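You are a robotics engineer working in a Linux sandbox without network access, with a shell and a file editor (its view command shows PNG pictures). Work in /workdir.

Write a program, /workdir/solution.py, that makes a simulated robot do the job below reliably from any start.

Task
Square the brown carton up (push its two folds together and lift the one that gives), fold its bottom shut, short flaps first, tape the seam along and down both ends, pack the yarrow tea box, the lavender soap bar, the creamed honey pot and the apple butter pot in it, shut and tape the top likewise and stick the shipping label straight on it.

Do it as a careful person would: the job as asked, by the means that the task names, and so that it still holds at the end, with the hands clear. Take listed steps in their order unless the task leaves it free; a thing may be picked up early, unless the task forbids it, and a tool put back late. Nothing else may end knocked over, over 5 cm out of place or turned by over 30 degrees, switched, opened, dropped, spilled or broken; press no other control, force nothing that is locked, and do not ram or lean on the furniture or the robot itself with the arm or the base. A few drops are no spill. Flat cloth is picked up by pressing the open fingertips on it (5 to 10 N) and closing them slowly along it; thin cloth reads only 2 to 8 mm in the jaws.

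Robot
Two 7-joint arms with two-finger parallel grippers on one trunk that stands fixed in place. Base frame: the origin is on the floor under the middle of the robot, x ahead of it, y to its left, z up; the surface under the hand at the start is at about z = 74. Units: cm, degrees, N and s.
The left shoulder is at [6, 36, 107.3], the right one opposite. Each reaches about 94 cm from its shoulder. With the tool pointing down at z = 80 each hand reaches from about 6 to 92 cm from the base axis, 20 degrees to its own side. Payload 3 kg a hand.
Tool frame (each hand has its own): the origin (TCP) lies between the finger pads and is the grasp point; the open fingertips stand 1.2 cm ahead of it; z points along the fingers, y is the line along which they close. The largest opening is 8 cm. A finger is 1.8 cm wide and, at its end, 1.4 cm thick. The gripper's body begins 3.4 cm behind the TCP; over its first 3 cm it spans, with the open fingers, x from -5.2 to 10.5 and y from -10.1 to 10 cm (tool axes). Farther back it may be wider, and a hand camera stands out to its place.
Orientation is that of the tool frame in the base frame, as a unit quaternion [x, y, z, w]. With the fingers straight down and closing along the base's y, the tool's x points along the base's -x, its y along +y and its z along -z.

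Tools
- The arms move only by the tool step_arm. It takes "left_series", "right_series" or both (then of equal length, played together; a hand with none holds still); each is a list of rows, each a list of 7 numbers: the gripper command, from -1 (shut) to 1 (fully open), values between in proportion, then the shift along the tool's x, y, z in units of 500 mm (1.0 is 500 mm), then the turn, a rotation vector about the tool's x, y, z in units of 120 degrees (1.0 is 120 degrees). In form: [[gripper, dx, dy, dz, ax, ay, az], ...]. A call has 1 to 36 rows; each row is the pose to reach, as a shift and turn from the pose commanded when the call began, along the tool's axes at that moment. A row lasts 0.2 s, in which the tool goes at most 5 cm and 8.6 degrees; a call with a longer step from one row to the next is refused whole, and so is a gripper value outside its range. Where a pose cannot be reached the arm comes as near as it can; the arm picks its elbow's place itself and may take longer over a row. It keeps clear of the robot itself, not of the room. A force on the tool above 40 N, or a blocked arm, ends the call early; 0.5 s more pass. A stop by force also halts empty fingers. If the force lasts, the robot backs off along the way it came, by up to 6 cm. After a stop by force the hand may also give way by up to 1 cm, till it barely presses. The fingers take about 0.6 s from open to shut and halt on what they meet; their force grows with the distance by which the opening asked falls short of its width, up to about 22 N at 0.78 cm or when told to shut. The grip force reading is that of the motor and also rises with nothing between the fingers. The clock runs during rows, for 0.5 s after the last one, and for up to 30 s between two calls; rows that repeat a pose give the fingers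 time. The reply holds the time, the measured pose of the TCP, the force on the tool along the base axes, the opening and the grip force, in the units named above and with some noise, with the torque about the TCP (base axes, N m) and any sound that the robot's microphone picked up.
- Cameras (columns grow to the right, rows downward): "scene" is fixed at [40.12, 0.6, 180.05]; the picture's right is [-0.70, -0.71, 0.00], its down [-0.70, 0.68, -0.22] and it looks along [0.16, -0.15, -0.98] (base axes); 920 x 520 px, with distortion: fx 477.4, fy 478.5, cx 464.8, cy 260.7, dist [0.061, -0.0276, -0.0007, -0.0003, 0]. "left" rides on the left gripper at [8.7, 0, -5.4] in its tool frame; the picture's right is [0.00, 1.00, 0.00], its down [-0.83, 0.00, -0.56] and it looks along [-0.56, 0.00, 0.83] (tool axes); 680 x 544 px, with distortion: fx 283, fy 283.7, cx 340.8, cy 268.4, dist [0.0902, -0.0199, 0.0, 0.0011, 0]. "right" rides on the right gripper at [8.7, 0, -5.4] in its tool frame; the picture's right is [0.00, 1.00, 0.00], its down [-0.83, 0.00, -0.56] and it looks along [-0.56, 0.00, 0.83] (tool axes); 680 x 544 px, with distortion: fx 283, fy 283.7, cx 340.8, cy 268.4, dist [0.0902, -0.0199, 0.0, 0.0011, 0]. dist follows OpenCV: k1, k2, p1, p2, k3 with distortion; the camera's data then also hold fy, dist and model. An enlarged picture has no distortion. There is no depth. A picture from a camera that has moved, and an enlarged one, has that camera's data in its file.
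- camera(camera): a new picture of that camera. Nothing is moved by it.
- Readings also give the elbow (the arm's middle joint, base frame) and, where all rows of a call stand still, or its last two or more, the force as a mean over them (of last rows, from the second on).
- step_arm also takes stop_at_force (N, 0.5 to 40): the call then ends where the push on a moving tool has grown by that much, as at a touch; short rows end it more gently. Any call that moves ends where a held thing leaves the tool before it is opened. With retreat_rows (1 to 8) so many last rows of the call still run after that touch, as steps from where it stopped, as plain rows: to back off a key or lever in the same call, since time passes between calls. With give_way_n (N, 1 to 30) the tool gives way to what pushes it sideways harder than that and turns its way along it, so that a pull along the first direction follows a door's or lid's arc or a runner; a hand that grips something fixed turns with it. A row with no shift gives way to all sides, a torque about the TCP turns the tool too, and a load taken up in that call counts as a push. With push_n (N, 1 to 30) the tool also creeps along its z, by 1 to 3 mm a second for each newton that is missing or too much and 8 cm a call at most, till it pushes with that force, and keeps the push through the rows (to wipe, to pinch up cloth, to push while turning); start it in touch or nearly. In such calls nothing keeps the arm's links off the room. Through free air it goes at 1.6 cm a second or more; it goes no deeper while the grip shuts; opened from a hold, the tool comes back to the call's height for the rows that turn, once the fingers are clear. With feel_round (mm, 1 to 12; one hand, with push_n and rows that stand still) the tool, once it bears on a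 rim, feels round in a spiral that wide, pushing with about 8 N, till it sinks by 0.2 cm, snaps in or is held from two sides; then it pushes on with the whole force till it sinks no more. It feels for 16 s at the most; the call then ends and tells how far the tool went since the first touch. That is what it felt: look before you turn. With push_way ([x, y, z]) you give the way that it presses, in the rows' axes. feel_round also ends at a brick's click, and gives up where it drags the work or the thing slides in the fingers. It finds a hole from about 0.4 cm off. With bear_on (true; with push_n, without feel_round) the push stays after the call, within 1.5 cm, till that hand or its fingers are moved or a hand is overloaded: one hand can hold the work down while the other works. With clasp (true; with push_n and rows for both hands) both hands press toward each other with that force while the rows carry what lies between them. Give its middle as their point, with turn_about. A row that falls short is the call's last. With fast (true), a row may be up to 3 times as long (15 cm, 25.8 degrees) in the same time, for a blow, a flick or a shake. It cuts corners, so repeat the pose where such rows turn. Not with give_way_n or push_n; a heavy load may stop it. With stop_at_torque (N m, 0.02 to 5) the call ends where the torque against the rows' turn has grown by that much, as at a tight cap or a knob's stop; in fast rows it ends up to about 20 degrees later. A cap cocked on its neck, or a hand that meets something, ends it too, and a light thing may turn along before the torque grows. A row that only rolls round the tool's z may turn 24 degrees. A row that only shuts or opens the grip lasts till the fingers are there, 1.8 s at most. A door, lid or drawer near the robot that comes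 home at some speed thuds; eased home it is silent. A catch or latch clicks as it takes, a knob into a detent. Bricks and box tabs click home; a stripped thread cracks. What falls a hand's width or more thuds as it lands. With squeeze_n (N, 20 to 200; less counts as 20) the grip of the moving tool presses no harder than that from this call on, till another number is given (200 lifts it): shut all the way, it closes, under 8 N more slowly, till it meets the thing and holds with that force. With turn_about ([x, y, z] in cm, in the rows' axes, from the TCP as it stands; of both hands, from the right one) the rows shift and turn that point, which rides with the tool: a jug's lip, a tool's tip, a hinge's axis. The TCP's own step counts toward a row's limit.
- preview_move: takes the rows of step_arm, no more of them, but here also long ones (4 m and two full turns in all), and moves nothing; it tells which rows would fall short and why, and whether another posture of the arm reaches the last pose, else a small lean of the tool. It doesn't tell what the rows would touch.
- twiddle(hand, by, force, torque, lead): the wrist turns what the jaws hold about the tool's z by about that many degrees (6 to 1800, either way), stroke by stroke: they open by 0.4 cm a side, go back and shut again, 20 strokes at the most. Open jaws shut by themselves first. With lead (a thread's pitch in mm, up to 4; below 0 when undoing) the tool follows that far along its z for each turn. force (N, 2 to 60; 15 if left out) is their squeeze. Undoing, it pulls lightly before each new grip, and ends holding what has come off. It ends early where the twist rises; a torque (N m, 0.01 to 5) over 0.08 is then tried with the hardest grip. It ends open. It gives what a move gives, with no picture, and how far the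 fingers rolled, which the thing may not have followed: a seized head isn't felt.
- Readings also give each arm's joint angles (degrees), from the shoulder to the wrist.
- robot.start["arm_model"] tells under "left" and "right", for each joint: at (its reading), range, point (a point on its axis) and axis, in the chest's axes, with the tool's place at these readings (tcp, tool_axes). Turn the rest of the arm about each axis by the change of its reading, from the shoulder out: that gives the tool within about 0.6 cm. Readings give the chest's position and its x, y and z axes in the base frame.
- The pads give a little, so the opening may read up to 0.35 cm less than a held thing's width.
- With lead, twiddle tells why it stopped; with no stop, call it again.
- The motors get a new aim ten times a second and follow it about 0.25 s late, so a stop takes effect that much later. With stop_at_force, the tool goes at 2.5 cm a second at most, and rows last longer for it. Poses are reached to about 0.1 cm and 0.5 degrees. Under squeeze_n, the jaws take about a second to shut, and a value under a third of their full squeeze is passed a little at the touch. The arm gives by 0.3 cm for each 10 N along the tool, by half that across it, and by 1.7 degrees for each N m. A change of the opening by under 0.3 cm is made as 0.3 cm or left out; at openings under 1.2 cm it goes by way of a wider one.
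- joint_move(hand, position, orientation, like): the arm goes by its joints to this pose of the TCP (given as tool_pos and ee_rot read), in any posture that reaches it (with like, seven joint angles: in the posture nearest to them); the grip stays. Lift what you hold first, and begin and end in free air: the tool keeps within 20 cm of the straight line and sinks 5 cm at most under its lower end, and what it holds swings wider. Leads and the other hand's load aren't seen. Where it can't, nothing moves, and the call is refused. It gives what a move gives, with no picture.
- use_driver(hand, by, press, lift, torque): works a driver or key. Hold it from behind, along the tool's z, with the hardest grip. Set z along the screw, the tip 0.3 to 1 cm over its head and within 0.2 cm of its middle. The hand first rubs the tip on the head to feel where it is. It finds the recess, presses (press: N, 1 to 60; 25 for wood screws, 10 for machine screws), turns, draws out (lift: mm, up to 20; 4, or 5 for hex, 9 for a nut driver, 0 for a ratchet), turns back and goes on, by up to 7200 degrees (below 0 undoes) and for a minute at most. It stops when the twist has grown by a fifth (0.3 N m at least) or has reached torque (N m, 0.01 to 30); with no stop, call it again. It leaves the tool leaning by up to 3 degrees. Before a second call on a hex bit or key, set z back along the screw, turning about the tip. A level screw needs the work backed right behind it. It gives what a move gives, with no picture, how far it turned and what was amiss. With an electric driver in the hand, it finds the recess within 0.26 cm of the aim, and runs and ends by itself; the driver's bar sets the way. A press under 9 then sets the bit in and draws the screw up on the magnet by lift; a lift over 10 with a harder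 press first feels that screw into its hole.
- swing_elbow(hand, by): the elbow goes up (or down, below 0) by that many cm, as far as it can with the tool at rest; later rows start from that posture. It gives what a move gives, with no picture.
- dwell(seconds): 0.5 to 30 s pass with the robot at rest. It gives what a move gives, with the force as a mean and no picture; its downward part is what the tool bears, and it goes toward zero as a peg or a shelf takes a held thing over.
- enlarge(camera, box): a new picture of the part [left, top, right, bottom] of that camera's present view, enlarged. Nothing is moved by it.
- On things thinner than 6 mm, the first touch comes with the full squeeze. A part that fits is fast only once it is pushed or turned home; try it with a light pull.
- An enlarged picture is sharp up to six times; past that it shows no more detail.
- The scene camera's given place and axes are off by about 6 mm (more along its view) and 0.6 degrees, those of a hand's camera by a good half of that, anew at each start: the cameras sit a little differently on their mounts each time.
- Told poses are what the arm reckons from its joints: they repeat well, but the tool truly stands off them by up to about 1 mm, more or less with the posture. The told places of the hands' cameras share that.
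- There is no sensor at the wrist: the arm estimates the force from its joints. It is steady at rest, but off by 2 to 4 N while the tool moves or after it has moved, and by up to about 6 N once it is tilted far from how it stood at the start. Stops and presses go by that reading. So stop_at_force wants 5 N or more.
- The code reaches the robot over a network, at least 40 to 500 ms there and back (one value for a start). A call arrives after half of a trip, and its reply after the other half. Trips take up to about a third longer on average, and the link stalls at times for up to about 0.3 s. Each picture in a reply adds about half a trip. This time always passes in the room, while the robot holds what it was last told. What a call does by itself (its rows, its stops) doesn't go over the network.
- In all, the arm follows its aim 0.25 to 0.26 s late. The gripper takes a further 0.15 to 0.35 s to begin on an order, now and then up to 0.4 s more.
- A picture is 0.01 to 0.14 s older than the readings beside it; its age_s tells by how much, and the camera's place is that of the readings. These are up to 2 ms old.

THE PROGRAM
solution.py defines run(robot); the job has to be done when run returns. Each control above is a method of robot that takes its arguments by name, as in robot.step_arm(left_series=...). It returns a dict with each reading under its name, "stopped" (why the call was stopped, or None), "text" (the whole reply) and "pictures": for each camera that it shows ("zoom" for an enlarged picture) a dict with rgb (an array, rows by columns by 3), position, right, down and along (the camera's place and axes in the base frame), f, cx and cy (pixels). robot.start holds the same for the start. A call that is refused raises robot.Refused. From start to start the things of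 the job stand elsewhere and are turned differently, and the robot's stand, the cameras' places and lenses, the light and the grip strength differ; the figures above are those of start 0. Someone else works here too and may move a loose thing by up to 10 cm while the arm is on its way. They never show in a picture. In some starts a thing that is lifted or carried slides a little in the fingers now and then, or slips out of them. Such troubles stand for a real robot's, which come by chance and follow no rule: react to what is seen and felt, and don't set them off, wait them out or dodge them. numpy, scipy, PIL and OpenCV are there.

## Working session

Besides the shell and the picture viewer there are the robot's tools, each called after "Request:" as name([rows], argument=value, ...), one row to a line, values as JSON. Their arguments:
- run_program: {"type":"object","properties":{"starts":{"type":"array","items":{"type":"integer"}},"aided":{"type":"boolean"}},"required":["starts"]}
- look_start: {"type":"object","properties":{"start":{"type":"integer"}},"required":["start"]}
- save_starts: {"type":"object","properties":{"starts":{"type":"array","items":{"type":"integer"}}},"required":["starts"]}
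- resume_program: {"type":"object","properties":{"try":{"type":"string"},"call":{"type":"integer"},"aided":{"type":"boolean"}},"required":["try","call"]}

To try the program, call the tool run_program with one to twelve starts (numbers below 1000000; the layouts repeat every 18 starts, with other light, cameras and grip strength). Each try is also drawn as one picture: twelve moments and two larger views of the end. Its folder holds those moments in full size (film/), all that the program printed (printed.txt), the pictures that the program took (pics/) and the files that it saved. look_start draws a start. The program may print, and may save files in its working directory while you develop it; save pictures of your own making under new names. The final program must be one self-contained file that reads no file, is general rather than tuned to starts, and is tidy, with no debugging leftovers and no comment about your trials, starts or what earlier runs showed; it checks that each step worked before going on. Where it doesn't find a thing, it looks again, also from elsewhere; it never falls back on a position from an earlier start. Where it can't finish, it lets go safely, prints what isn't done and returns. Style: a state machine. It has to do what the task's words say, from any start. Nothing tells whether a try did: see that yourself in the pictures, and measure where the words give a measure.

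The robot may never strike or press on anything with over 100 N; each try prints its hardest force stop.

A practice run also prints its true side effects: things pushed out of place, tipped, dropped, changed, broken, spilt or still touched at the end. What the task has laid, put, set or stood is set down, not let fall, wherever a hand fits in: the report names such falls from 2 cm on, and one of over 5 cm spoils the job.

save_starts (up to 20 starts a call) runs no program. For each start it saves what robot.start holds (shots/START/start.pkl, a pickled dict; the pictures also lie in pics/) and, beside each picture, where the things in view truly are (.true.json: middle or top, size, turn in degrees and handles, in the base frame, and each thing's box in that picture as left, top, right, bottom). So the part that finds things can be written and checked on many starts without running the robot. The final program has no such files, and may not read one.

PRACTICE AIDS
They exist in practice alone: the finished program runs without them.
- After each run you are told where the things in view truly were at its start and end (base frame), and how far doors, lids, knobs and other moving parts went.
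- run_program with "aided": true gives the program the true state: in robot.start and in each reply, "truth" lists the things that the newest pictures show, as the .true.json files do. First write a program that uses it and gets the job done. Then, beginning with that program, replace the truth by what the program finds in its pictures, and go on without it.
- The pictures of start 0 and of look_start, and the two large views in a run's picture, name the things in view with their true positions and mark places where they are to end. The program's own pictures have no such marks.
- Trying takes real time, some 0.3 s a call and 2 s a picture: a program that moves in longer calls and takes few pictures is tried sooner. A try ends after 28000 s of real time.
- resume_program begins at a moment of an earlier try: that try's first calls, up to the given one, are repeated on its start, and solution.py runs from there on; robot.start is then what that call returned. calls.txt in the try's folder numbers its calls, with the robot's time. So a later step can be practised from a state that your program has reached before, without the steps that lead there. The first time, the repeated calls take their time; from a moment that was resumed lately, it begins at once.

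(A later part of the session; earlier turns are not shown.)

Request:
run_program(starts=[1046,1047,1048,1049,1050,1056,1057,1058,1059])

```text
start 1046: the program ran to its end; ended at 1026 s after 381 calls; force stops 0; side effects: none; picture: runs/079_start1046/film.png
truly, at the start (base frame, cm): brown carton middle [55.7, -20.6, 74.2], turned -87.0 degrees; yarrow tea box middle [55.1, 5.5, 75.8], turned 154.0 degrees; brown carton inside top [51.3, -20.8, 82.8], turned -87.0 degrees; lavender soap bar middle [75.3, -8.4, 75.3], turned -45.0 degrees; creamed honey pot middle [45.3, 19.0, 76.0], turned 99.0 degrees; apple butter pot middle [54.7, 24.6, 76.0], turned 169.0 degrees; shipping label middle [74.2, 11.6, 81.5], turned -92.0 degrees; brown carton back top flap middle [66.0, -37.0, 75.2], turned to 0.0 degrees (shut 90.0, open 0.0); brown carton back wall middle [56.7, -37.5, 75.2], turned to 178.0 degrees (shut 90.0, open 0.0); brown carton front top flap middle [65.1, -20.1, 74.2], turned to 0.0 degrees (shut 90.0, open 0.0); brown carton left top flap middle [64.5, -16.6, 74.9], turned to 0.0 degrees (shut 90.0, open 0.0); brown carton left wall middle [55.5, -17.1, 74.9], turned to 2.0 degrees (shut 90.0, open 0.0); brown carton back bottom flap middle [47.3, -38.1, 75.2], turned to 0.0 degrees (shut 90.0, open 0.0); brown carton front bottom flap middle [46.3, -21.1, 74.2], turned to 0.0 degrees (shut 90.0, open 0.0); brown carton left bottom flap middle [46.5, -17.6, 74.9], turned to 0.0 degrees (shut 90.0, open 0.0); label feeder middle [76.8, 11.5, 77.7], turned -92.0 degrees
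truly, at the end (base frame, cm): brown carton middle [52.2, -15.8, 79.2], turned 21.0 degrees; shipping label middle [54.5, -19.7, 84.5], turned -69.0 degrees; brown carton back top flap middle [57.2, -27.9, 84.3], turned to 90.2 degrees (shut 90.0, open 0.0); brown carton left top flap middle [48.2, -26.7, 83.8], turned to 91.6 degrees (shut 90.0, open 0.0); brown carton back wall middle [58.8, -31.9, 79.2], turned to 91.0 degrees (shut 90.0, open 0.0); red tape gun middle [60.1, -69.6, 76.9], turned 10.0 degrees; brown carton left wall middle [44.2, -28.3, 79.2], turned to 89.0 degrees (shut 90.0, open 0.0); label feeder middle [76.7, 11.5, 77.7], turned -92.0 degrees; brown carton front top flap middle [53.8, -19.8, 84.3], turned to 90.3 degrees (shut 90.0, open 0.0); brown carton right top flap middle [62.9, -21.0, 83.9], turned to 90.4 degrees (shut 90.0, open 0.0)
truly, parts that move: brown carton back top flap turns from 90 (shut) to 0 (open) degrees: 0 at the start, -126.1 to 90.3 on the way, 90.2 at the end; brown carton back wall turns from 90 (shut) to 0 (open) degrees: 178 at the start, 45 to 178 on the way, 91 at the end; brown carton front top flap turns from 90 (shut) to 0 (open) degrees: 0 at the start, -116.7 to 90.3 on the way, 90.3 at the end; brown carton left top flap turns from 90 (shut) to 0 (open) degrees: 0 at the start, 0 to 151.6 on the way, 91.6 at the end; brown carton left wall turns from 90 (shut) to 0 (open) degrees: 2 at the start, 2 to 135 on the way, 89 at the end; brown carton back bottom flap turns from 90 (shut) to 0 (open) degrees: 0 at the start, -119.8 to 90.4 on the way, 90 at the end; brown carton front bottom flap turns from 90 (shut) to 0 (open) degrees: 0 at the start, -120.1 to 90.5 on the way, 90 at the end; brown carton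 left bottom flap turns from 90 (shut) to 0 (open) degrees: 0 at the start, 0 to 146.1 on the way, 89.7 at the end

start 1047: the program ran to its end; ended at 965 s after 367 calls; force stops 0; side effects: none; picture: runs/079_start1047/film.png
truly, at the start (base frame, cm): brown carton middle [56.2, -19.3, 74.2], turned -70.0 degrees; yarrow tea box middle [56.1, -0.1, 75.8], turned 16.0 degrees; brown carton inside top [52.0, -20.9, 82.8], turned -70.0 degrees; lavender soap bar middle [63.9, 24.2, 75.3], turned 140.0 degrees; creamed honey pot middle [46.1, 2.4, 76.0], turned 88.0 degrees; apple butter pot middle [48.6, 22.9, 76.0], turned -52.0 degrees; shipping label middle [70.0, 5.0, 81.5], turned -64.0 degrees; label feeder middle [72.3, 6.1, 77.7], turned -64.0 degrees; brown carton back wall middle [62.1, -35.3, 75.2], turned to 178.0 degrees (shut 90.0, open 0.0); brown carton left wall middle [54.9, -16.0, 74.9], turned to 2.0 degrees (shut 90.0, open 0.0); brown carton back top flap middle [70.9, -32.0, 75.2], turned to 0.0 degrees (shut 90.0, open 0.0); brown carton front top flap middle [65.0, -16.1, 74.2], turned to 0.0 degrees (shut 90.0, open 0.0); brown carton left top flap middle [63.4, -12.9, 74.9], turned to 0.0 degrees (shut 90.0, open 0.0); brown carton back bottom flap middle [53.3, -38.5, 75.2], turned to 0.0 degrees (shut 90.0, open 0.0); brown carton front bottom flap middle [47.4, -22.6, 74.2], turned to 0.0 degrees (shut 90.0, open 0.0); brown carton left bottom flap middle [46.5, -19.2, 74.9], turned to 0.0 degrees (shut 90.0, open 0.0)
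truly, at the end (base frame, cm): brown carton middle [47.9, -19.7, 79.2], turned 22.0 degrees; shipping label middle [51.0, -23.3, 84.5], turned -69.0 degrees; brown carton back top flap middle [52.9, -31.7, 84.3], turned to 90.2 degrees (shut 90.0, open 0.0); brown carton back wall middle [54.5, -35.7, 79.2], turned to 91.0 degrees (shut 90.0, open 0.0); brown carton left top flap middle [43.9, -30.6, 83.8], turned to 92.0 degrees (shut 90.0, open 0.0); red tape gun middle [60.4, -64.5, 76.9], turned 10.0 degrees; brown carton right top flap middle [58.5, -24.9, 83.9], turned to 90.8 degrees (shut 90.0, open 0.0); brown carton front top flap middle [49.5, -23.7, 84.3], turned to 90.3 degrees (shut 90.0, open 0.0); brown carton left wall middle [39.9, -32.2, 79.2], turned to 89.0 degrees (shut 90.0, open 0.0); label feeder middle [72.3, 6.1, 77.7], turned -64.0 degrees
truly, parts that move: brown carton back wall turns from 90 (shut) to 0 (open) degrees: 178 at the start, 45 to 178 on the way, 91 at the end; brown carton left wall turns from 90 (shut) to 0 (open) degrees: 2 at the start, 2 to 135 on the way, 89 at the end; brown carton back top flap turns from 90 (shut) to 0 (open) degrees: 0 at the start, -126.7 to 90.3 on the way, 90.2 at the end; brown carton front top flap turns from 90 (shut) to 0 (open) degrees: 0 at the start, -116.1 to 90.4 on the way, 90.3 at the end; brown carton left top flap turns from 90 (shut) to 0 (open) degrees: 0 at the start, -1.4 to 152.3 on the way, 92 at the end; brown carton back bottom flap turns from 90 (shut) to 0 (open) degrees: 0 at the start, -120.7 to 90.3 on the way, 90 at the end; brown carton front bottom flap turns from 90 (shut) to 0 (open) degrees: 0 at the start, -120.6 to 90.3 on the way, 90 at the end; brown carton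 left bottom flap turns from 90 (shut) to 0 (open) degrees: 0 at the start, 0 to 147.7 on the way, 89.7 at the end

start 1048: the program ran to its end; ended at 824 s after 334 calls; force stops 0; side effects: none; picture: runs/079_start1048/film.png
truly, at the start (base frame, cm): brown carton middle [51.6, -9.9, 74.2], turned -91.0 degrees; yarrow tea box middle [56.6, 12.9, 75.8], turned -37.0 degrees; brown carton inside top [47.1, -9.8, 82.8], turned -91.0 degrees; lavender soap bar middle [57.4, 29.9, 75.3], turned -162.0 degrees; creamed honey pot middle [68.4, 10.4, 76.0], turned -148.0 degrees; apple butter pot middle [43.2, 13.6, 76.0], turned -96.0 degrees; shipping label middle [72.2, 26.2, 81.5], turned -112.0 degrees; label feeder middle [74.6, 25.2, 77.7], turned -112.0 degrees; brown carton back wall middle [51.1, -26.9, 75.2], turned to 178.0 degrees (shut 90.0, open 0.0); brown carton back top flap middle [60.5, -27.1, 75.2], turned to 0.0 degrees (shut 90.0, open 0.0); brown carton left wall middle [51.6, -6.4, 74.9], turned to 2.0 degrees (shut 90.0, open 0.0); brown carton front top flap middle [60.9, -10.1, 74.2], turned to 0.0 degrees (shut 90.0, open 0.0); brown carton left top flap middle [60.6, -6.6, 74.9], turned to 0.0 degrees (shut 90.0, open 0.0); brown carton back bottom flap middle [41.7, -26.6, 75.2], turned to 0.0 degrees (shut 90.0, open 0.0); brown carton front bottom flap middle [42.2, -9.6, 74.2], turned to 0.0 degrees (shut 90.0, open 0.0); brown carton left bottom flap middle [42.7, -6.1, 74.9], turned to 0.0 degrees (shut 90.0, open 0.0)
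truly, at the end (base frame, cm): brown carton middle [49.5, -8.9, 79.2], turned 21.0 degrees; shipping label middle [51.2, -12.8, 84.5], turned -69.0 degrees; red tape gun middle [60.5, -59.4, 76.9], turned 11.0 degrees; label feeder middle [74.6, 25.2, 77.7], turned -112.0 degrees; brown carton back top flap middle [54.6, -20.9, 84.3], turned to 90.0 degrees (shut 90.0, open 0.0); brown carton back wall middle [56.2, -24.9, 79.2], turned to 91.5 degrees (shut 90.0, open 0.0); brown carton front top flap middle [51.1, -12.9, 84.3], turned to 90.3 degrees (shut 90.0, open 0.0); brown carton left top flap middle [45.5, -19.6, 83.9], turned to 90.5 degrees (shut 90.0, open 0.0)
truly, parts that move: brown carton back wall turns from 90 (shut) to 0 (open) degrees: 178 at the start, 45 to 178 on the way, 91.5 at the end; brown carton back top flap turns from 90 (shut) to 0 (open) degrees: 0 at the start, -121.1 to 90.3 on the way, 90 at the end; brown carton left wall turns from 90 (shut) to 0 (open) degrees: 2 at the start, 2 to 135 on the way, 88.5 at the end; brown carton front top flap turns from 90 (shut) to 0 (open) degrees: 0 at the start, -121.1 to 90.3 on the way, 90.3 at the end; brown carton left top flap turns from 90 (shut) to 0 (open) degrees: 0 at the start, -1.4 to 149.8 on the way, 90.5 at the end; brown carton back bottom flap turns from 90 (shut) to 0 (open) degrees: 0 at the start, -122 to 90.3 on the way, 90 at the end; brown carton front bottom flap turns from 90 (shut) to 0 (open) degrees: 0 at the start, -120.8 to 90.3 on the way, 90 at the end; brown carton left bottom flap turns from 90 (shut) to 0 (open) degrees: 0 at the start, 0 to 149.8 on the way, 89.7 at the end

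start 1049: the program ran to its end; ended at 1057 s after 417 calls; force stops 0; side effects: none; picture: runs/079_start1049/film.png
truly, at the start (base frame, cm): brown carton middle [71.5, -13.3, 74.2], turned -92.0 degrees; yarrow tea box middle [65.4, 6.7, 75.8], turned -138.0 degrees; brown carton inside top [67.0, -13.1, 82.8], turned -92.0 degrees; lavender soap bar middle [77.8, 8.4, 75.3], turned 158.0 degrees; creamed honey pot middle [59.5, 16.3, 76.0], turned 4.0 degrees; apple butter pot middle [67.4, 19.3, 76.0], turned -19.0 degrees; shipping label middle [89.0, 8.6, 81.5], turned -98.0 degrees; brown carton back bottom flap middle [61.4, -29.9, 75.2], turned to 0.0 degrees (shut 90.0, open 0.0); brown carton front bottom flap middle [62.1, -12.9, 74.2], turned to 0.0 degrees (shut 90.0, open 0.0); brown carton left bottom flap middle [62.7, -9.4, 74.9], turned to 0.0 degrees (shut 90.0, open 0.0); brown carton back wall middle [70.8, -30.3, 75.2], turned to 178.0 degrees (shut 90.0, open 0.0); brown carton left wall middle [71.6, -9.8, 74.9], turned to 2.0 degrees (shut 90.0, open 0.0); brown carton back top flap middle [80.2, -30.7, 75.2], turned to 0.0 degrees (shut 90.0, open 0.0); brown carton front top flap middle [80.9, -13.7, 74.2], turned to 0.0 degrees (shut 90.0, open 0.0); brown carton left top flap middle [80.6, -10.2, 74.9], turned to 0.0 degrees (shut 90.0, open 0.0); label feeder middle [91.6, 8.2, 77.7], turned -98.0 degrees
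truly, at the end (base frame, cm): brown carton middle [58.3, -1.0, 79.2], turned 21.0 degrees; shipping label middle [60.7, -4.8, 84.5], turned -69.0 degrees; brown carton front top flap middle [59.8, -5.0, 84.3], turned to 90.3 degrees (shut 90.0, open 0.0); brown carton right top flap middle [69.0, -6.2, 83.9], turned to 90.0 degrees (shut 90.0, open 0.0); brown carton left top flap middle [54.2, -11.7, 83.9], turned to 90.6 degrees (shut 90.0, open 0.0); brown carton back top flap middle [63.4, -13.0, 84.3], turned to 90.0 degrees (shut 90.0, open 0.0); red tape gun middle [75.4, -64.5, 76.9], turned 10.0 degrees
truly, parts that move: brown carton back bottom flap turns from 90 (shut) to 0 (open) degrees: 0 at the start, -122.1 to 90.3 on the way, 90 at the end; brown carton front bottom flap turns from 90 (shut) to 0 (open) degrees: 0 at the start, -112.6 to 90.3 on the way, 90 at the end; brown carton left bottom flap turns from 90 (shut) to 0 (open) degrees: 0 at the start, 0 to 147.5 on the way, 89.7 at the end; brown carton back wall turns from 90 (shut) to 0 (open) degrees: 178 at the start, 45 to 178 on the way, 91.6 at the end; brown carton left wall turns from 90 (shut) to 0 (open) degrees: 2 at the start, 2 to 135 on the way, 88.4 at the end; brown carton back top flap turns from 90 (shut) to 0 (open) degrees: 0 at the start, -119.8 to 90.3 on the way, 90 at the end; brown carton front top flap turns from 90 (shut) to 0 (open) degrees: 0 at the start, -122.7 to 90.3 on the way, 90.3 at the end; brown carton left top flap turns from 90 (shut) to 0 (open) degrees: 0 at the start, 0 to 150 on the way, 90.6 at the end

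start 1050: the program ran to its end; ended at 892 s after 360 calls; force stops 0; side effects: none; picture: runs/079_start1050/film.png
truly, at the start (base frame, cm): brown carton middle [58.3, -18.2, 74.2], turned -88.0 degrees; yarrow tea box middle [65.7, 0.2, 75.8], turned -20.0 degrees; brown carton inside top [53.9, -18.4, 82.8], turned -88.0 degrees; lavender soap bar middle [66.4, 20.6, 75.3], turned -129.0 degrees; creamed honey pot middle [61.4, 10.1, 76.0], turned 30.0 degrees; apple butter pot middle [51.2, 17.3, 76.0], turned -129.0 degrees; shipping label middle [81.3, 7.9, 81.5], turned -96.0 degrees; brown carton back wall middle [59.0, -35.1, 75.2], turned to 178.0 degrees (shut 90.0, open 0.0); brown carton back bottom flap middle [49.6, -35.5, 75.2], turned to 0.0 degrees (shut 90.0, open 0.0); brown carton back top flap middle [68.4, -34.8, 75.2], turned to 0.0 degrees (shut 90.0, open 0.0); brown carton front bottom flap middle [49.0, -18.6, 74.2], turned to 0.0 degrees (shut 90.0, open 0.0); brown carton left wall middle [58.2, -14.7, 74.9], turned to 2.0 degrees (shut 90.0, open 0.0); brown carton left bottom flap middle [49.2, -15.0, 74.9], turned to 0.0 degrees (shut 90.0, open 0.0); brown carton front top flap middle [67.7, -17.8, 74.2], turned to 0.0 degrees (shut 90.0, open 0.0); brown carton left top flap middle [67.2, -14.3, 74.9], turned to 0.0 degrees (shut 90.0, open 0.0); label feeder middle [83.8, 7.7, 77.7], turned -96.0 degrees
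truly, at the end (base frame, cm): brown carton middle [58.2, -12.0, 79.2], turned 21.0 degrees; shipping label middle [60.7, -15.7, 84.5], turned -68.0 degrees; brown carton back top flap middle [63.1, -24.1, 84.3], turned to 90.1 degrees (shut 90.0, open 0.0); brown carton left top flap middle [54.1, -22.9, 83.9], turned to 90.0 degrees (shut 90.0, open 0.0); brown carton back wall middle [64.7, -28.2, 79.2], turned to 90.7 degrees (shut 90.0, open 0.0); brown carton left wall middle [50.1, -24.5, 79.2], turned to 89.3 degrees (shut 90.0, open 0.0); red tape gun middle [70.3, -69.6, 76.9], turned 10.0 degrees
truly, parts that move: brown carton back wall turns from 90 (shut) to 0 (open) degrees: 178 at the start, 45 to 178 on the way, 90.7 at the end; brown carton back bottom flap turns from 90 (shut) to 0 (open) degrees: 0 at the start, -116.9 to 90.3 on the way, 90 at the end; brown carton back top flap turns from 90 (shut) to 0 (open) degrees: 0 at the start, -125.1 to 90.3 on the way, 90.1 at the end; brown carton front bottom flap turns from 90 (shut) to 0 (open) degrees: 0 at the start, -117 to 90.3 on the way, 90 at the end; brown carton left wall turns from 90 (shut) to 0 (open) degrees: 2 at the start, 2 to 135 on the way, 89.3 at the end; brown carton left bottom flap turns from 90 (shut) to 0 (open) degrees: 0 at the start, 0 to 146.3 on the way, 89.7 at the end; brown carton front top flap turns from 90 (shut) to 0 (open) degrees: 0 at the start, -116.3 to 90.3 on the way, 90.3 at the end; brown carton left top flap turns from 90 (shut) to 0 (open) degrees: 0 at the start, -1.4 to 148.4 on the way, 90 at the end

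start 1056: the program ran to its end; ended at 1040 s after 377 calls; force stops 0; side effects: none; picture: runs/079_start1056/film.png
truly, at the start (base frame, cm): brown carton middle [56.0, -21.5, 74.2], turned -90.0 degrees; yarrow tea box middle [61.5, -0.4, 75.8], turned 110.0 degrees; brown carton inside top [51.5, -21.5, 82.8], turned -90.0 degrees; lavender soap bar middle [62.2, 11.8, 75.3], turned 166.0 degrees; creamed honey pot middle [52.1, 19.8, 76.0], turned 59.0 degrees; apple butter pot middle [44.7, 0.2, 76.0], turned -135.0 degrees; shipping label middle [73.0, 8.0, 81.5], turned -90.0 degrees; brown carton back wall middle [56.0, -38.5, 75.2], turned to 178.0 degrees (shut 90.0, open 0.0); brown carton back bottom flap middle [46.6, -38.5, 75.2], turned to 0.0 degrees (shut 90.0, open 0.0); brown carton back top flap middle [65.4, -38.5, 75.2], turned to 0.0 degrees (shut 90.0, open 0.0); label feeder middle [75.6, 8.0, 77.7], turned -90.0 degrees; brown carton front bottom flap middle [46.6, -21.5, 74.2], turned to 0.0 degrees (shut 90.0, open 0.0); brown carton left wall middle [56.0, -18.0, 74.9], turned to 2.0 degrees (shut 90.0, open 0.0); brown carton left bottom flap middle [47.0, -18.0, 74.9], turned to 0.0 degrees (shut 90.0, open 0.0); brown carton front top flap middle [65.4, -21.5, 74.2], turned to 0.0 degrees (shut 90.0, open 0.0); brown carton left top flap middle [65.0, -18.0, 74.9], turned to 0.0 degrees (shut 90.0, open 0.0)
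truly, at the end (base frame, cm): brown carton middle [52.2, -15.9, 79.2], turned 21.0 degrees; shipping label middle [54.5, -19.9, 84.5], turned -69.0 degrees; brown carton back top flap middle [57.3, -28.0, 84.3], turned to 89.9 degrees (shut 90.0, open 0.0); brown carton left top flap middle [48.1, -26.7, 83.9], turned to 90.1 degrees (shut 90.0, open 0.0); brown carton back wall middle [58.8, -32.0, 79.2], turned to 91.7 degrees (shut 90.0, open 0.0); red tape gun middle [60.5, -69.6, 76.9], turned 11.0 degrees; brown carton left wall middle [44.1, -28.3, 79.2], turned to 88.3 degrees (shut 90.0, open 0.0); brown carton front top flap middle [53.7, -20.0, 84.3], turned to 90.2 degrees (shut 90.0, open 0.0); label feeder middle [75.6, 8.0, 77.7], turned -90.0 degrees; brown carton right top flap middle [62.9, -21.3, 83.9], turned to 90.4 degrees (shut 90.0, open 0.0)
truly, parts that move: brown carton back wall turns from 90 (shut) to 0 (open) degrees: 178 at the start, 45 to 178 on the way, 91.7 at the end; brown carton back bottom flap turns from 90 (shut) to 0 (open) degrees: 0 at the start, -115.6 to 90.3 on the way, 90 at the end; brown carton back top flap turns from 90 (shut) to 0 (open) degrees: 0 at the start, -113.6 to 90.3 on the way, 89.9 at the end; brown carton front bottom flap turns from 90 (shut) to 0 (open) degrees: 0 at the start, -119.9 to 90.3 on the way, 90 at the end; brown carton left wall turns from 90 (shut) to 0 (open) degrees: 2 at the start, 2 to 135 on the way, 88.3 at the end; brown carton left bottom flap turns from 90 (shut) to 0 (open) degrees: 0 at the start, 0 to 150.4 on the way, 89.7 at the end; brown carton front top flap turns from 90 (shut) to 0 (open) degrees: 0 at the start, -123.3 to 90.3 on the way, 90.2 at the end; brown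 carton left top flap turns from 90 (shut) to 0 (open) degrees: 0 at the start, -1.4 to 149 on the way, 90.1 at the end

start 1057: the program ran to its end; ended at 988 s after 393 calls; force stops 0; side effects: none; picture: runs/079_start1057/film.png
truly, at the start (base frame, cm): brown carton middle [59.0, -11.0, 74.2], turned -103.0 degrees; yarrow tea box middle [61.0, 12.0, 75.8], turned 104.0 degrees; brown carton inside top [54.6, -10.0, 82.8], turned -103.0 degrees; lavender soap bar middle [61.5, 25.7, 75.3], turned 85.0 degrees; creamed honey pot middle [46.9, 29.4, 76.0], turned 174.0 degrees; apple butter pot middle [47.5, 10.1, 76.0], turned 74.0 degrees; shipping label middle [73.0, 18.0, 81.5], turned -90.0 degrees; brown carton front top flap middle [68.1, -13.2, 74.2], turned to 0.0 degrees (shut 90.0, open 0.0); brown carton left top flap middle [68.5, -9.7, 74.9], turned to 0.0 degrees (shut 90.0, open 0.0); brown carton left wall middle [59.8, -7.6, 74.9], turned to 2.0 degrees (shut 90.0, open 0.0); brown carton back top flap middle [64.1, -29.7, 75.2], turned to 0.0 degrees (shut 90.0, open 0.0); carton leaflet middle [90.9, -20.0, 87.3], turned -90.0 degrees; brown carton back wall middle [55.0, -27.5, 75.2], turned to 178.0 degrees (shut 90.0, open 0.0); label feeder middle [75.6, 18.0, 77.7], turned -90.0 degrees; brown carton left bottom flap middle [51.0, -5.5, 74.9], turned to 0.0 degrees (shut 90.0, open 0.0); brown carton front bottom flap middle [49.8, -8.8, 74.2], turned to 0.0 degrees (shut 90.0, open 0.0)
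truly, at the end (base frame, cm): brown carton middle [52.2, -15.8, 79.2], turned 21.0 degrees; shipping label middle [53.9, -19.9, 84.5], turned -69.0 degrees; brown carton back top flap middle [57.0, -27.9, 84.3], turned to 90.2 degrees (shut 90.0, open 0.0); red tape gun middle [60.6, -59.6, 76.9], turned 10.0 degrees; brown carton left top flap middle [48.0, -26.7, 83.8], turned to 91.5 degrees (shut 90.0, open 0.0); brown carton back wall middle [58.5, -32.0, 79.2], turned to 90.3 degrees (shut 90.0, open 0.0); label feeder middle [75.6, 18.0, 77.7], turned -90.0 degrees; brown carton left wall middle [44.0, -28.3, 79.2], turned to 89.7 degrees (shut 90.0, open 0.0); brown carton front top flap middle [53.7, -19.8, 84.3], turned to 90.3 degrees (shut 90.0, open 0.0); brown carton right top flap middle [62.7, -21.0, 83.9], turned to 90.9 degrees (shut 90.0, open 0.0)
truly, parts that move: brown carton front top flap turns from 90 (shut) to 0 (open) degrees: 0 at the start, -116 to 90.4 on the way, 90.3 at the end; brown carton left top flap turns from 90 (shut) to 0 (open) degrees: 0 at the start, 0 to 151.2 on the way, 91.5 at the end; brown carton left wall turns from 90 (shut) to 0 (open) degrees: 2 at the start, 2 to 135 on the way, 89.7 at the end; brown carton back top flap turns from 90 (shut) to 0 (open) degrees: 0 at the start, -124.7 to 90.4 on the way, 90.2 at the end; brown carton back wall turns from 90 (shut) to 0 (open) degrees: 178 at the start, 45 to 178 on the way, 90.3 at the end; brown carton left bottom flap turns from 90 (shut) to 0 (open) degrees: 0 at the start, 0 to 150.3 on the way, 89.7 at the end; brown carton front bottom flap turns from 90 (shut) to 0 (open) degrees: 0 at the start, -118.5 to 90.4 on the way, 90 at the end; brown carton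 back bottom flap turns from 90 (shut) to 0 (open) degrees: 0 at the start, -116.4 to 90.4 on the way, 90 at the end
stand: the yarrow tea box is in the way

start 1058: the program ran to its end; ended at 1033 s after 437 calls; force stops 0; side effects: none; picture: runs/079_start1058/film.png
truly, at the start (base frame, cm): brown carton middle [66.5, -24.7, 74.2], turned -113.0 degrees; yarrow tea box middle [66.2, -2.2, 75.8], turned 39.0 degrees; brown carton inside top [62.4, -22.9, 82.8], turned -113.0 degrees; lavender soap bar middle [78.9, -4.3, 75.3], turned 75.0 degrees; creamed honey pot middle [56.4, 10.9, 76.0], turned -156.0 degrees; apple butter pot middle [53.2, 0.8, 76.0], turned 40.0 degrees; shipping label middle [75.8, 11.6, 81.5], turned -83.0 degrees; brown carton back bottom flap middle [51.3, -36.7, 75.2], turned to 0.0 degrees (shut 90.0, open 0.0); brown carton front bottom flap middle [57.8, -21.1, 74.2], turned to 0.0 degrees (shut 90.0, open 0.0); brown carton back wall middle [59.9, -40.3, 75.2], turned to 178.0 degrees (shut 90.0, open 0.0); brown carton left bottom flap middle [59.5, -18.0, 74.9], turned to 0.0 degrees (shut 90.0, open 0.0); label feeder middle [78.4, 11.9, 77.7], turned -83.0 degrees; brown carton left wall middle [67.8, -21.4, 74.9], turned to 2.0 degrees (shut 90.0, open 0.0); brown carton back top flap middle [68.6, -44.0, 75.2], turned to 0.0 degrees (shut 90.0, open 0.0); brown carton front top flap middle [75.1, -28.3, 74.2], turned to 0.0 degrees (shut 90.0, open 0.0); brown carton left top flap middle [76.1, -24.9, 74.9], turned to 0.0 degrees (shut 90.0, open 0.0)
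truly, at the end (base frame, cm): brown carton middle [52.5, -16.0, 79.2], turned 22.0 degrees; shipping label middle [55.7, -19.6, 84.5], turned -69.0 degrees; brown carton back top flap middle [57.7, -28.0, 84.3], turned to 90.1 degrees (shut 90.0, open 0.0); brown carton left top flap middle [48.6, -26.9, 83.9], turned to 90.3 degrees (shut 90.0, open 0.0); brown carton back wall middle [59.3, -32.0, 79.2], turned to 90.9 degrees (shut 90.0, open 0.0); red tape gun middle [65.0, -69.6, 76.9], turned 10.0 degrees; brown carton left wall middle [44.6, -28.6, 79.2], turned to 89.1 degrees (shut 90.0, open 0.0); brown carton front top flap middle [54.1, -20.0, 84.3], turned to 90.3 degrees (shut 90.0, open 0.0); brown carton right top flap middle [63.2, -21.1, 83.9], turned to 90.0 degrees (shut 90.0, open 0.0); label feeder middle [78.4, 11.9, 77.7], turned -83.0 degrees
truly, parts that move: brown carton back bottom flap turns from 90 (shut) to 0 (open) degrees: 0 at the start, -122.1 to 90.3 on the way, 90 at the end; brown carton front bottom flap turns from 90 (shut) to 0 (open) degrees: 0 at the start, -119.6 to 90.3 on the way, 90 at the end; brown carton back wall turns from 90 (shut) to 0 (open) degrees: 178 at the start, 45 to 178 on the way, 90.9 at the end; brown carton left bottom flap turns from 90 (shut) to 0 (open) degrees: 0 at the start, 0 to 149.1 on the way, 89.7 at the end; brown carton left wall turns from 90 (shut) to 0 (open) degrees: 2 at the start, 2 to 135 on the way, 89.1 at the end; brown carton back top flap turns from 90 (shut) to 0 (open) degrees: 0 at the start, -127.4 to 90.3 on the way, 90.1 at the end; brown carton front top flap turns from 90 (shut) to 0 (open) degrees: 0 at the start, -117.3 to 90.3 on the way, 90.3 at the end; brown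 carton left top flap turns from 90 (shut) to 0 (open) degrees: 0 at the start, -0.9 to 149.7 on the way, 90.3 at the end
square: the yarrow tea box is in the way
pack: the fingers came down on something

start 1059: the program ran to its end; ended at 1441 s after 531 calls; force stops 0; side effects: none; picture: runs/079_start1059/film.png
truly, at the start (base frame, cm): brown carton middle [64.6, -17.6, 74.2], turned -88.0 degrees; yarrow tea box middle [78.6, -0.3, 75.8], turned 59.0 degrees; brown carton inside top [60.2, -17.7, 82.8], turned -88.0 degrees; lavender soap bar middle [89.5, -5.1, 75.3], turned 96.0 degrees; creamed honey pot middle [68.7, 6.1, 76.0], turned 107.0 degrees; apple butter pot middle [63.6, 22.1, 76.0], turned -81.0 degrees; shipping label middle [84.3, 13.4, 81.5], turned -76.0 degrees; brown carton back bottom flap middle [55.8, -34.8, 75.2], turned to 0.0 degrees (shut 90.0, open 0.0); brown carton front bottom flap middle [55.2, -17.9, 74.2], turned to 0.0 degrees (shut 90.0, open 0.0); brown carton left bottom flap middle [55.5, -14.3, 74.9], turned to 0.0 degrees (shut 90.0, open 0.0); brown carton back wall middle [65.2, -34.5, 75.2], turned to 178.0 degrees (shut 90.0, open 0.0); brown carton left wall middle [64.5, -14.0, 74.9], turned to 2.0 degrees (shut 90.0, open 0.0); brown carton back top flap middle [74.5, -34.2, 75.2], turned to 0.0 degrees (shut 90.0, open 0.0); brown carton front top flap middle [74.0, -17.3, 74.2], turned to 0.0 degrees (shut 90.0, open 0.0); brown carton left top flap middle [73.5, -13.8, 74.9], turned to 0.0 degrees (shut 90.0, open 0.0)
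truly, at the end (base frame, cm): brown carton middle [58.2, -5.2, 79.2], turned 22.0 degrees; shipping label middle [60.7, -8.9, 84.5], turned -68.0 degrees; brown carton front top flap middle [59.7, -9.2, 84.3], turned to 90.3 degrees (shut 90.0, open 0.0); brown carton right top flap middle [69.0, -10.4, 83.9], turned to 90.8 degrees (shut 90.0, open 0.0)
truly, parts that move: brown carton back bottom flap turns from 90 (shut) to 0 (open) degrees: 0 at the start, -120.8 to 90.3 on the way, 90 at the end; brown carton front bottom flap turns from 90 (shut) to 0 (open) degrees: 0 at the start, -118.6 to 90.3 on the way, 90 at the end; brown carton left bottom flap turns from 90 (shut) to 0 (open) degrees: 0 at the start, 0 to 146.7 on the way, 89.7 at the end; brown carton back wall turns from 90 (shut) to 0 (open) degrees: 178 at the start, 45 to 178 on the way, 92.2 at the end; brown carton left wall turns from 90 (shut) to 0 (open) degrees: 2 at the start, 2 to 135 on the way, 87.8 at the end; brown carton back top flap turns from 90 (shut) to 0 (open) degrees: 0 at the start, -119.6 to 90.3 on the way, 90.1 at the end; brown carton front top flap turns from 90 (shut) to 0 (open) degrees: 0 at the start, -114.4 to 90.4 on the way, 90.3 at the end; brown carton left top flap turns from 90 (shut) to 0 (open) degrees: 0 at the start, -1.5 to 152.3 on the way, 91.9 at the end
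make_room: the creamed honey pot is in the way
make_room: the creamed honey pot is in the way
make_room: the carton is in the way
make_room: the apple butter pot is in the way
tape: a thing has slipped out of the fingers
pack: a thing has slipped out of the fingers
fold_long: the arm stopped: out of reach
```

```bash
cd /workdir; cat dev/ends.py; ls runs/079_start1059 runs/079_start1059/film; cat dev/pics.py
```

```text
# crops of both ends from the inspect looks: ends.py RUN:n RUN:n ...
import sys; sys.path.insert(0,'/workdir/dev')
from looks import *
def crop(v,p,label,h=120,size=384):
    px=np.clip(v.project(np.array([p]))[0][0].astype(int),0,[679,543])
    im=(cv2.cvtColor(v.lab,cv2.COLOR_Lab2BGR)*255).clip(0,255).astype(np.uint8)
    im=cv2.copyMakeBorder(im,h,h,h,h,0)[px[1]:px[1]+2*h,px[0]:px[0]+2*h]; im=cv2.resize(im,(size,size)); cv2.putText(im,label,(5,20),0,.6,(0,255,255),2); return im
if __name__=='__main__':
    ims=[]
    for a in sys.argv[1:]:
        run,n=a.split(':')
        for k,end in((-1,1),(0,-1)):
            V,r=load(run,int(n)+k); c=r['things'][CARTON]
            v=min(V,key=lambda v:np.linalg.norm(v.camera.p-c.at(25*end,0,c.lid+20)))
            ims.append(crop(v,c.at(6*end,0,c.lid),f'{run[-2:]} {n} {"far" if end>0 else "near"}',130,300))
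    sheet(ims,min(4,len(ims)))
runs/079_start1059:
calls.txt
film
film.png
pics
printed.txt
solution.py

runs/079_start1059/film:
00_0s.png
01_69s.png
02_113s.png
03_162s.png
04_243s.png
05_348s.png
06_443s.png
07_625s.png
08_874s.png
09_1081s.png
10_1274s.png
11_1441s.png
# montage of an unlogged run's pictures by call number: pics.py RUN call call ...
import sys,glob,cv2,json,numpy as np
def files(run):
    d=f'/workdir/runs/{run}/'; calls=[l.split() for l in open(d+'calls.txt')]
    cams=[int(c[0]) for c in calls if c[3]=='camera']
    return dict(zip(cams,sorted(glob.glob(d+'pics/*.png'))[3:]))
if __name__=='__main__':
    ims=[]; run=None
    for a in sys.argv[1:]:
        if not a.isdigit(): run=a; continue
        f=files(run)[int(a)]; im=cv2.resize(cv2.imread(f),(510,408)); cv2.putText(im,f'{run[-4:]} {a}',(5,20),0,.6,(0,255,255),2); ims.append(im)
        j=json.load(open(f[:-3]+'json')); print(run,a,j['position'],j['along'])
    while len(ims)%3: ims.append(0*ims[0])
    cv2.imwrite('/workdir/dev/m0.jpg',np.vstack([np.hstack(ims[i:i+3]) for i in range(0,len(ims),3)]))
```

View /workdir/runs/079_start1059/film.png

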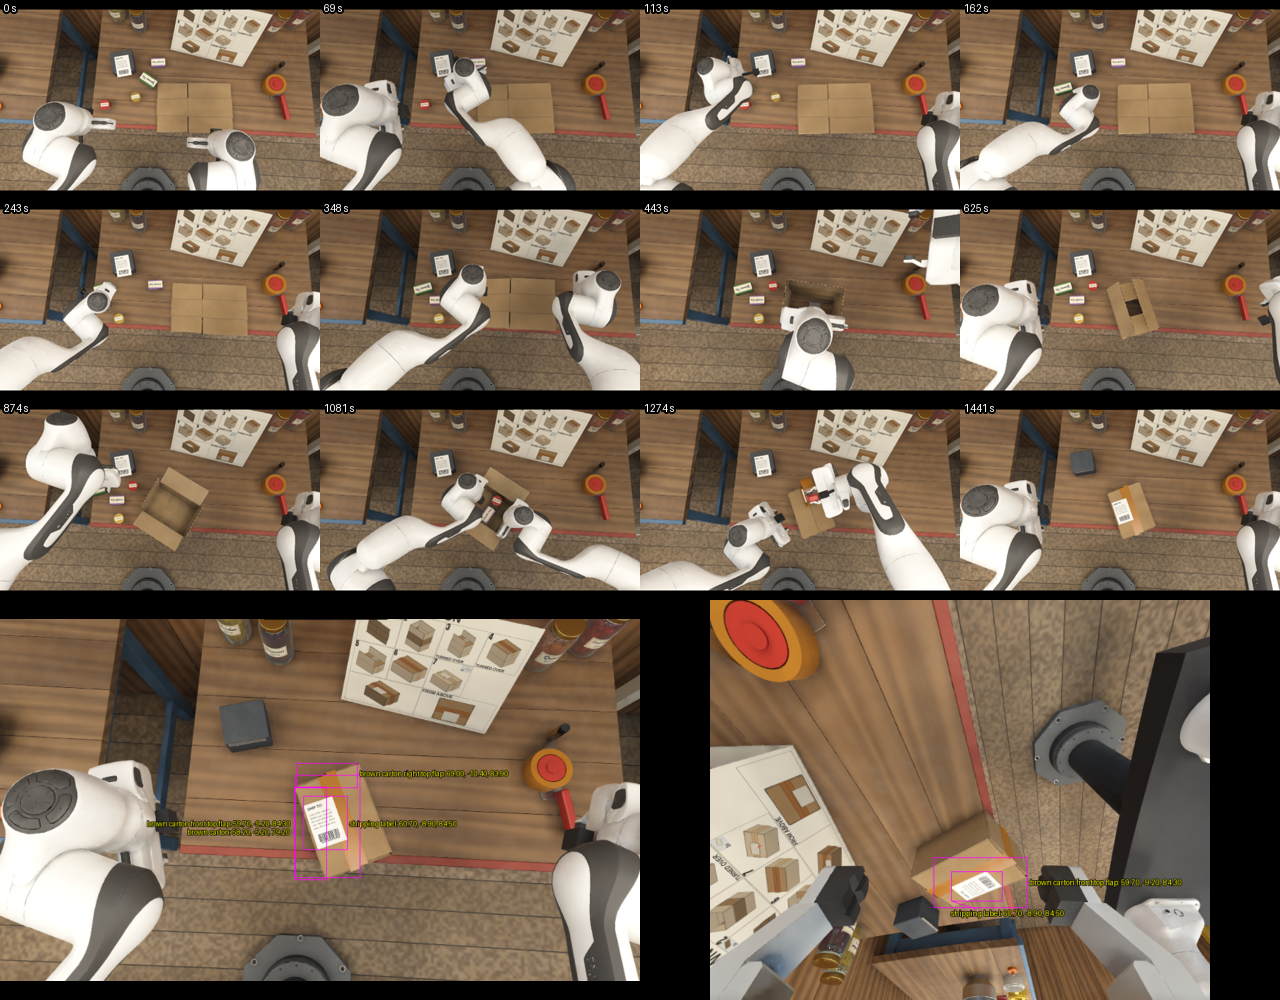

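```bash
cd /workdir; head -30 runs/079_start1059/calls.txt; ls runs/079_start1059/pics | wc -l; grep -n "def watch_end" -A16 src/5_moves.py; grep -n "def tape_shows" -A28 src/3_vision.py
```

```text
1 2.7 s joint_move
2 5.9 s joint_move
3 6.2 s camera
4 6.9 s camera
5 10.0 s joint_move
6 12.6 s joint_move
7 13.0 s camera
8 13.6 s camera
9 46.3 s step_arm
10 48.9 s joint_move
11 52.5 s joint_move
12 53.0 s camera
13 53.5 s camera
14 58.7 s step_arm
15 61.2 s step_arm
16 61.6 s camera
17 62.2 s camera
18 69.5 s step_arm
19 72.8 s joint_move
20 75.8 s joint_move
21 78.5 s joint_move
22 78.9 s camera
23 79.5 s camera
24 81.6 s step_arm
25 83.9 s step_arm
26 86.8 s step_arm
27 90.1 s step_arm
28 90.5 s camera
29 91.1 s camera
30 93.2 s step_arm
354
365:def watch_end(carton, hand, end, out, height):
366-    """The hand's camera looks down on the lid and on one end."""
367-    return [Leg({hand: [on_lid(carton, out * end, 0, height, leaning(end * carton.ahead, 0))]})]
368-
369-
370-class Way(NamedTuple):
371-    """How a good is carried: about the left hand's yaw as it takes it and as it puts it, its lean, and the lift."""
372-    yaw: float
373-    goal_yaw: float
374-    lean: float
375-    height: float
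376-
377-
378-def carry(good, goal, way):
379-    """Gives the legs to reach for the good, to lift and bring it, to lower it and to leave it. A wide turn is made
380-    nearer to the shoulder. A box comes down a little aside, clear of the carton's wall."""
381-    kind, (yaw, goal_yaw, lean, height) = good.kind, way
230:def tape_shows(carton, views):
231-    """Whether tape lies along the carton's seam and runs down both of its ends."""
232-    seam = carton.spots(steps(-11, 11, 2), [0], carton.lid)
233-    ends = [np.array([carton.at(end * (LENGTH / 2 + CARD), 0, carton.lid - down) for down in (1, 2, 3)])
234-            for end in (1, -1)]
235-    return all(np.max([view.shows("orange", spots, 3, carton.blocks()) for view in views], 0).mean() > 0.9
236-               for spots in (seam, *ends))
237-
238-
239-def find_bench(views):
240-    """The bench, from the red strip along its front edge."""
241-    pieces = []
242-    for view in views:
243-        labels = cv2.connectedComponents((view.colours["red"] & view.clear).astype(np.uint8))[1]
244-        for label in np.flatnonzero(np.bincount(labels.ravel())[1:] > 300) + 1:
245-            pieces.append(view.on_level(np.argwhere(labels == label)[:, ::-1], TABLE))
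246-    pieces = [points for points in pieces if np.ptp(points[:, 1]) > 8 * np.std(points[:, 0]) + 3]
247-    if not pieces:
248-        return None
249-    line = np.median(max(pieces, key=lambda points: np.ptp(points[:, 1]))[:, 0])
250-    points = np.vstack(pieces)
251-    points = points[np.abs(points[:, 0] - line) < 2]
252-    return Bench(line - 1.3, np.percentile(points[:, 1], 99.8), 0)
253-
254-
255-def shapes_of(things, but=()):
256-    return [block for name, thing in things.items() if name not in (BENCH, *but) for block in thing.shapes()]
257-
258-
```

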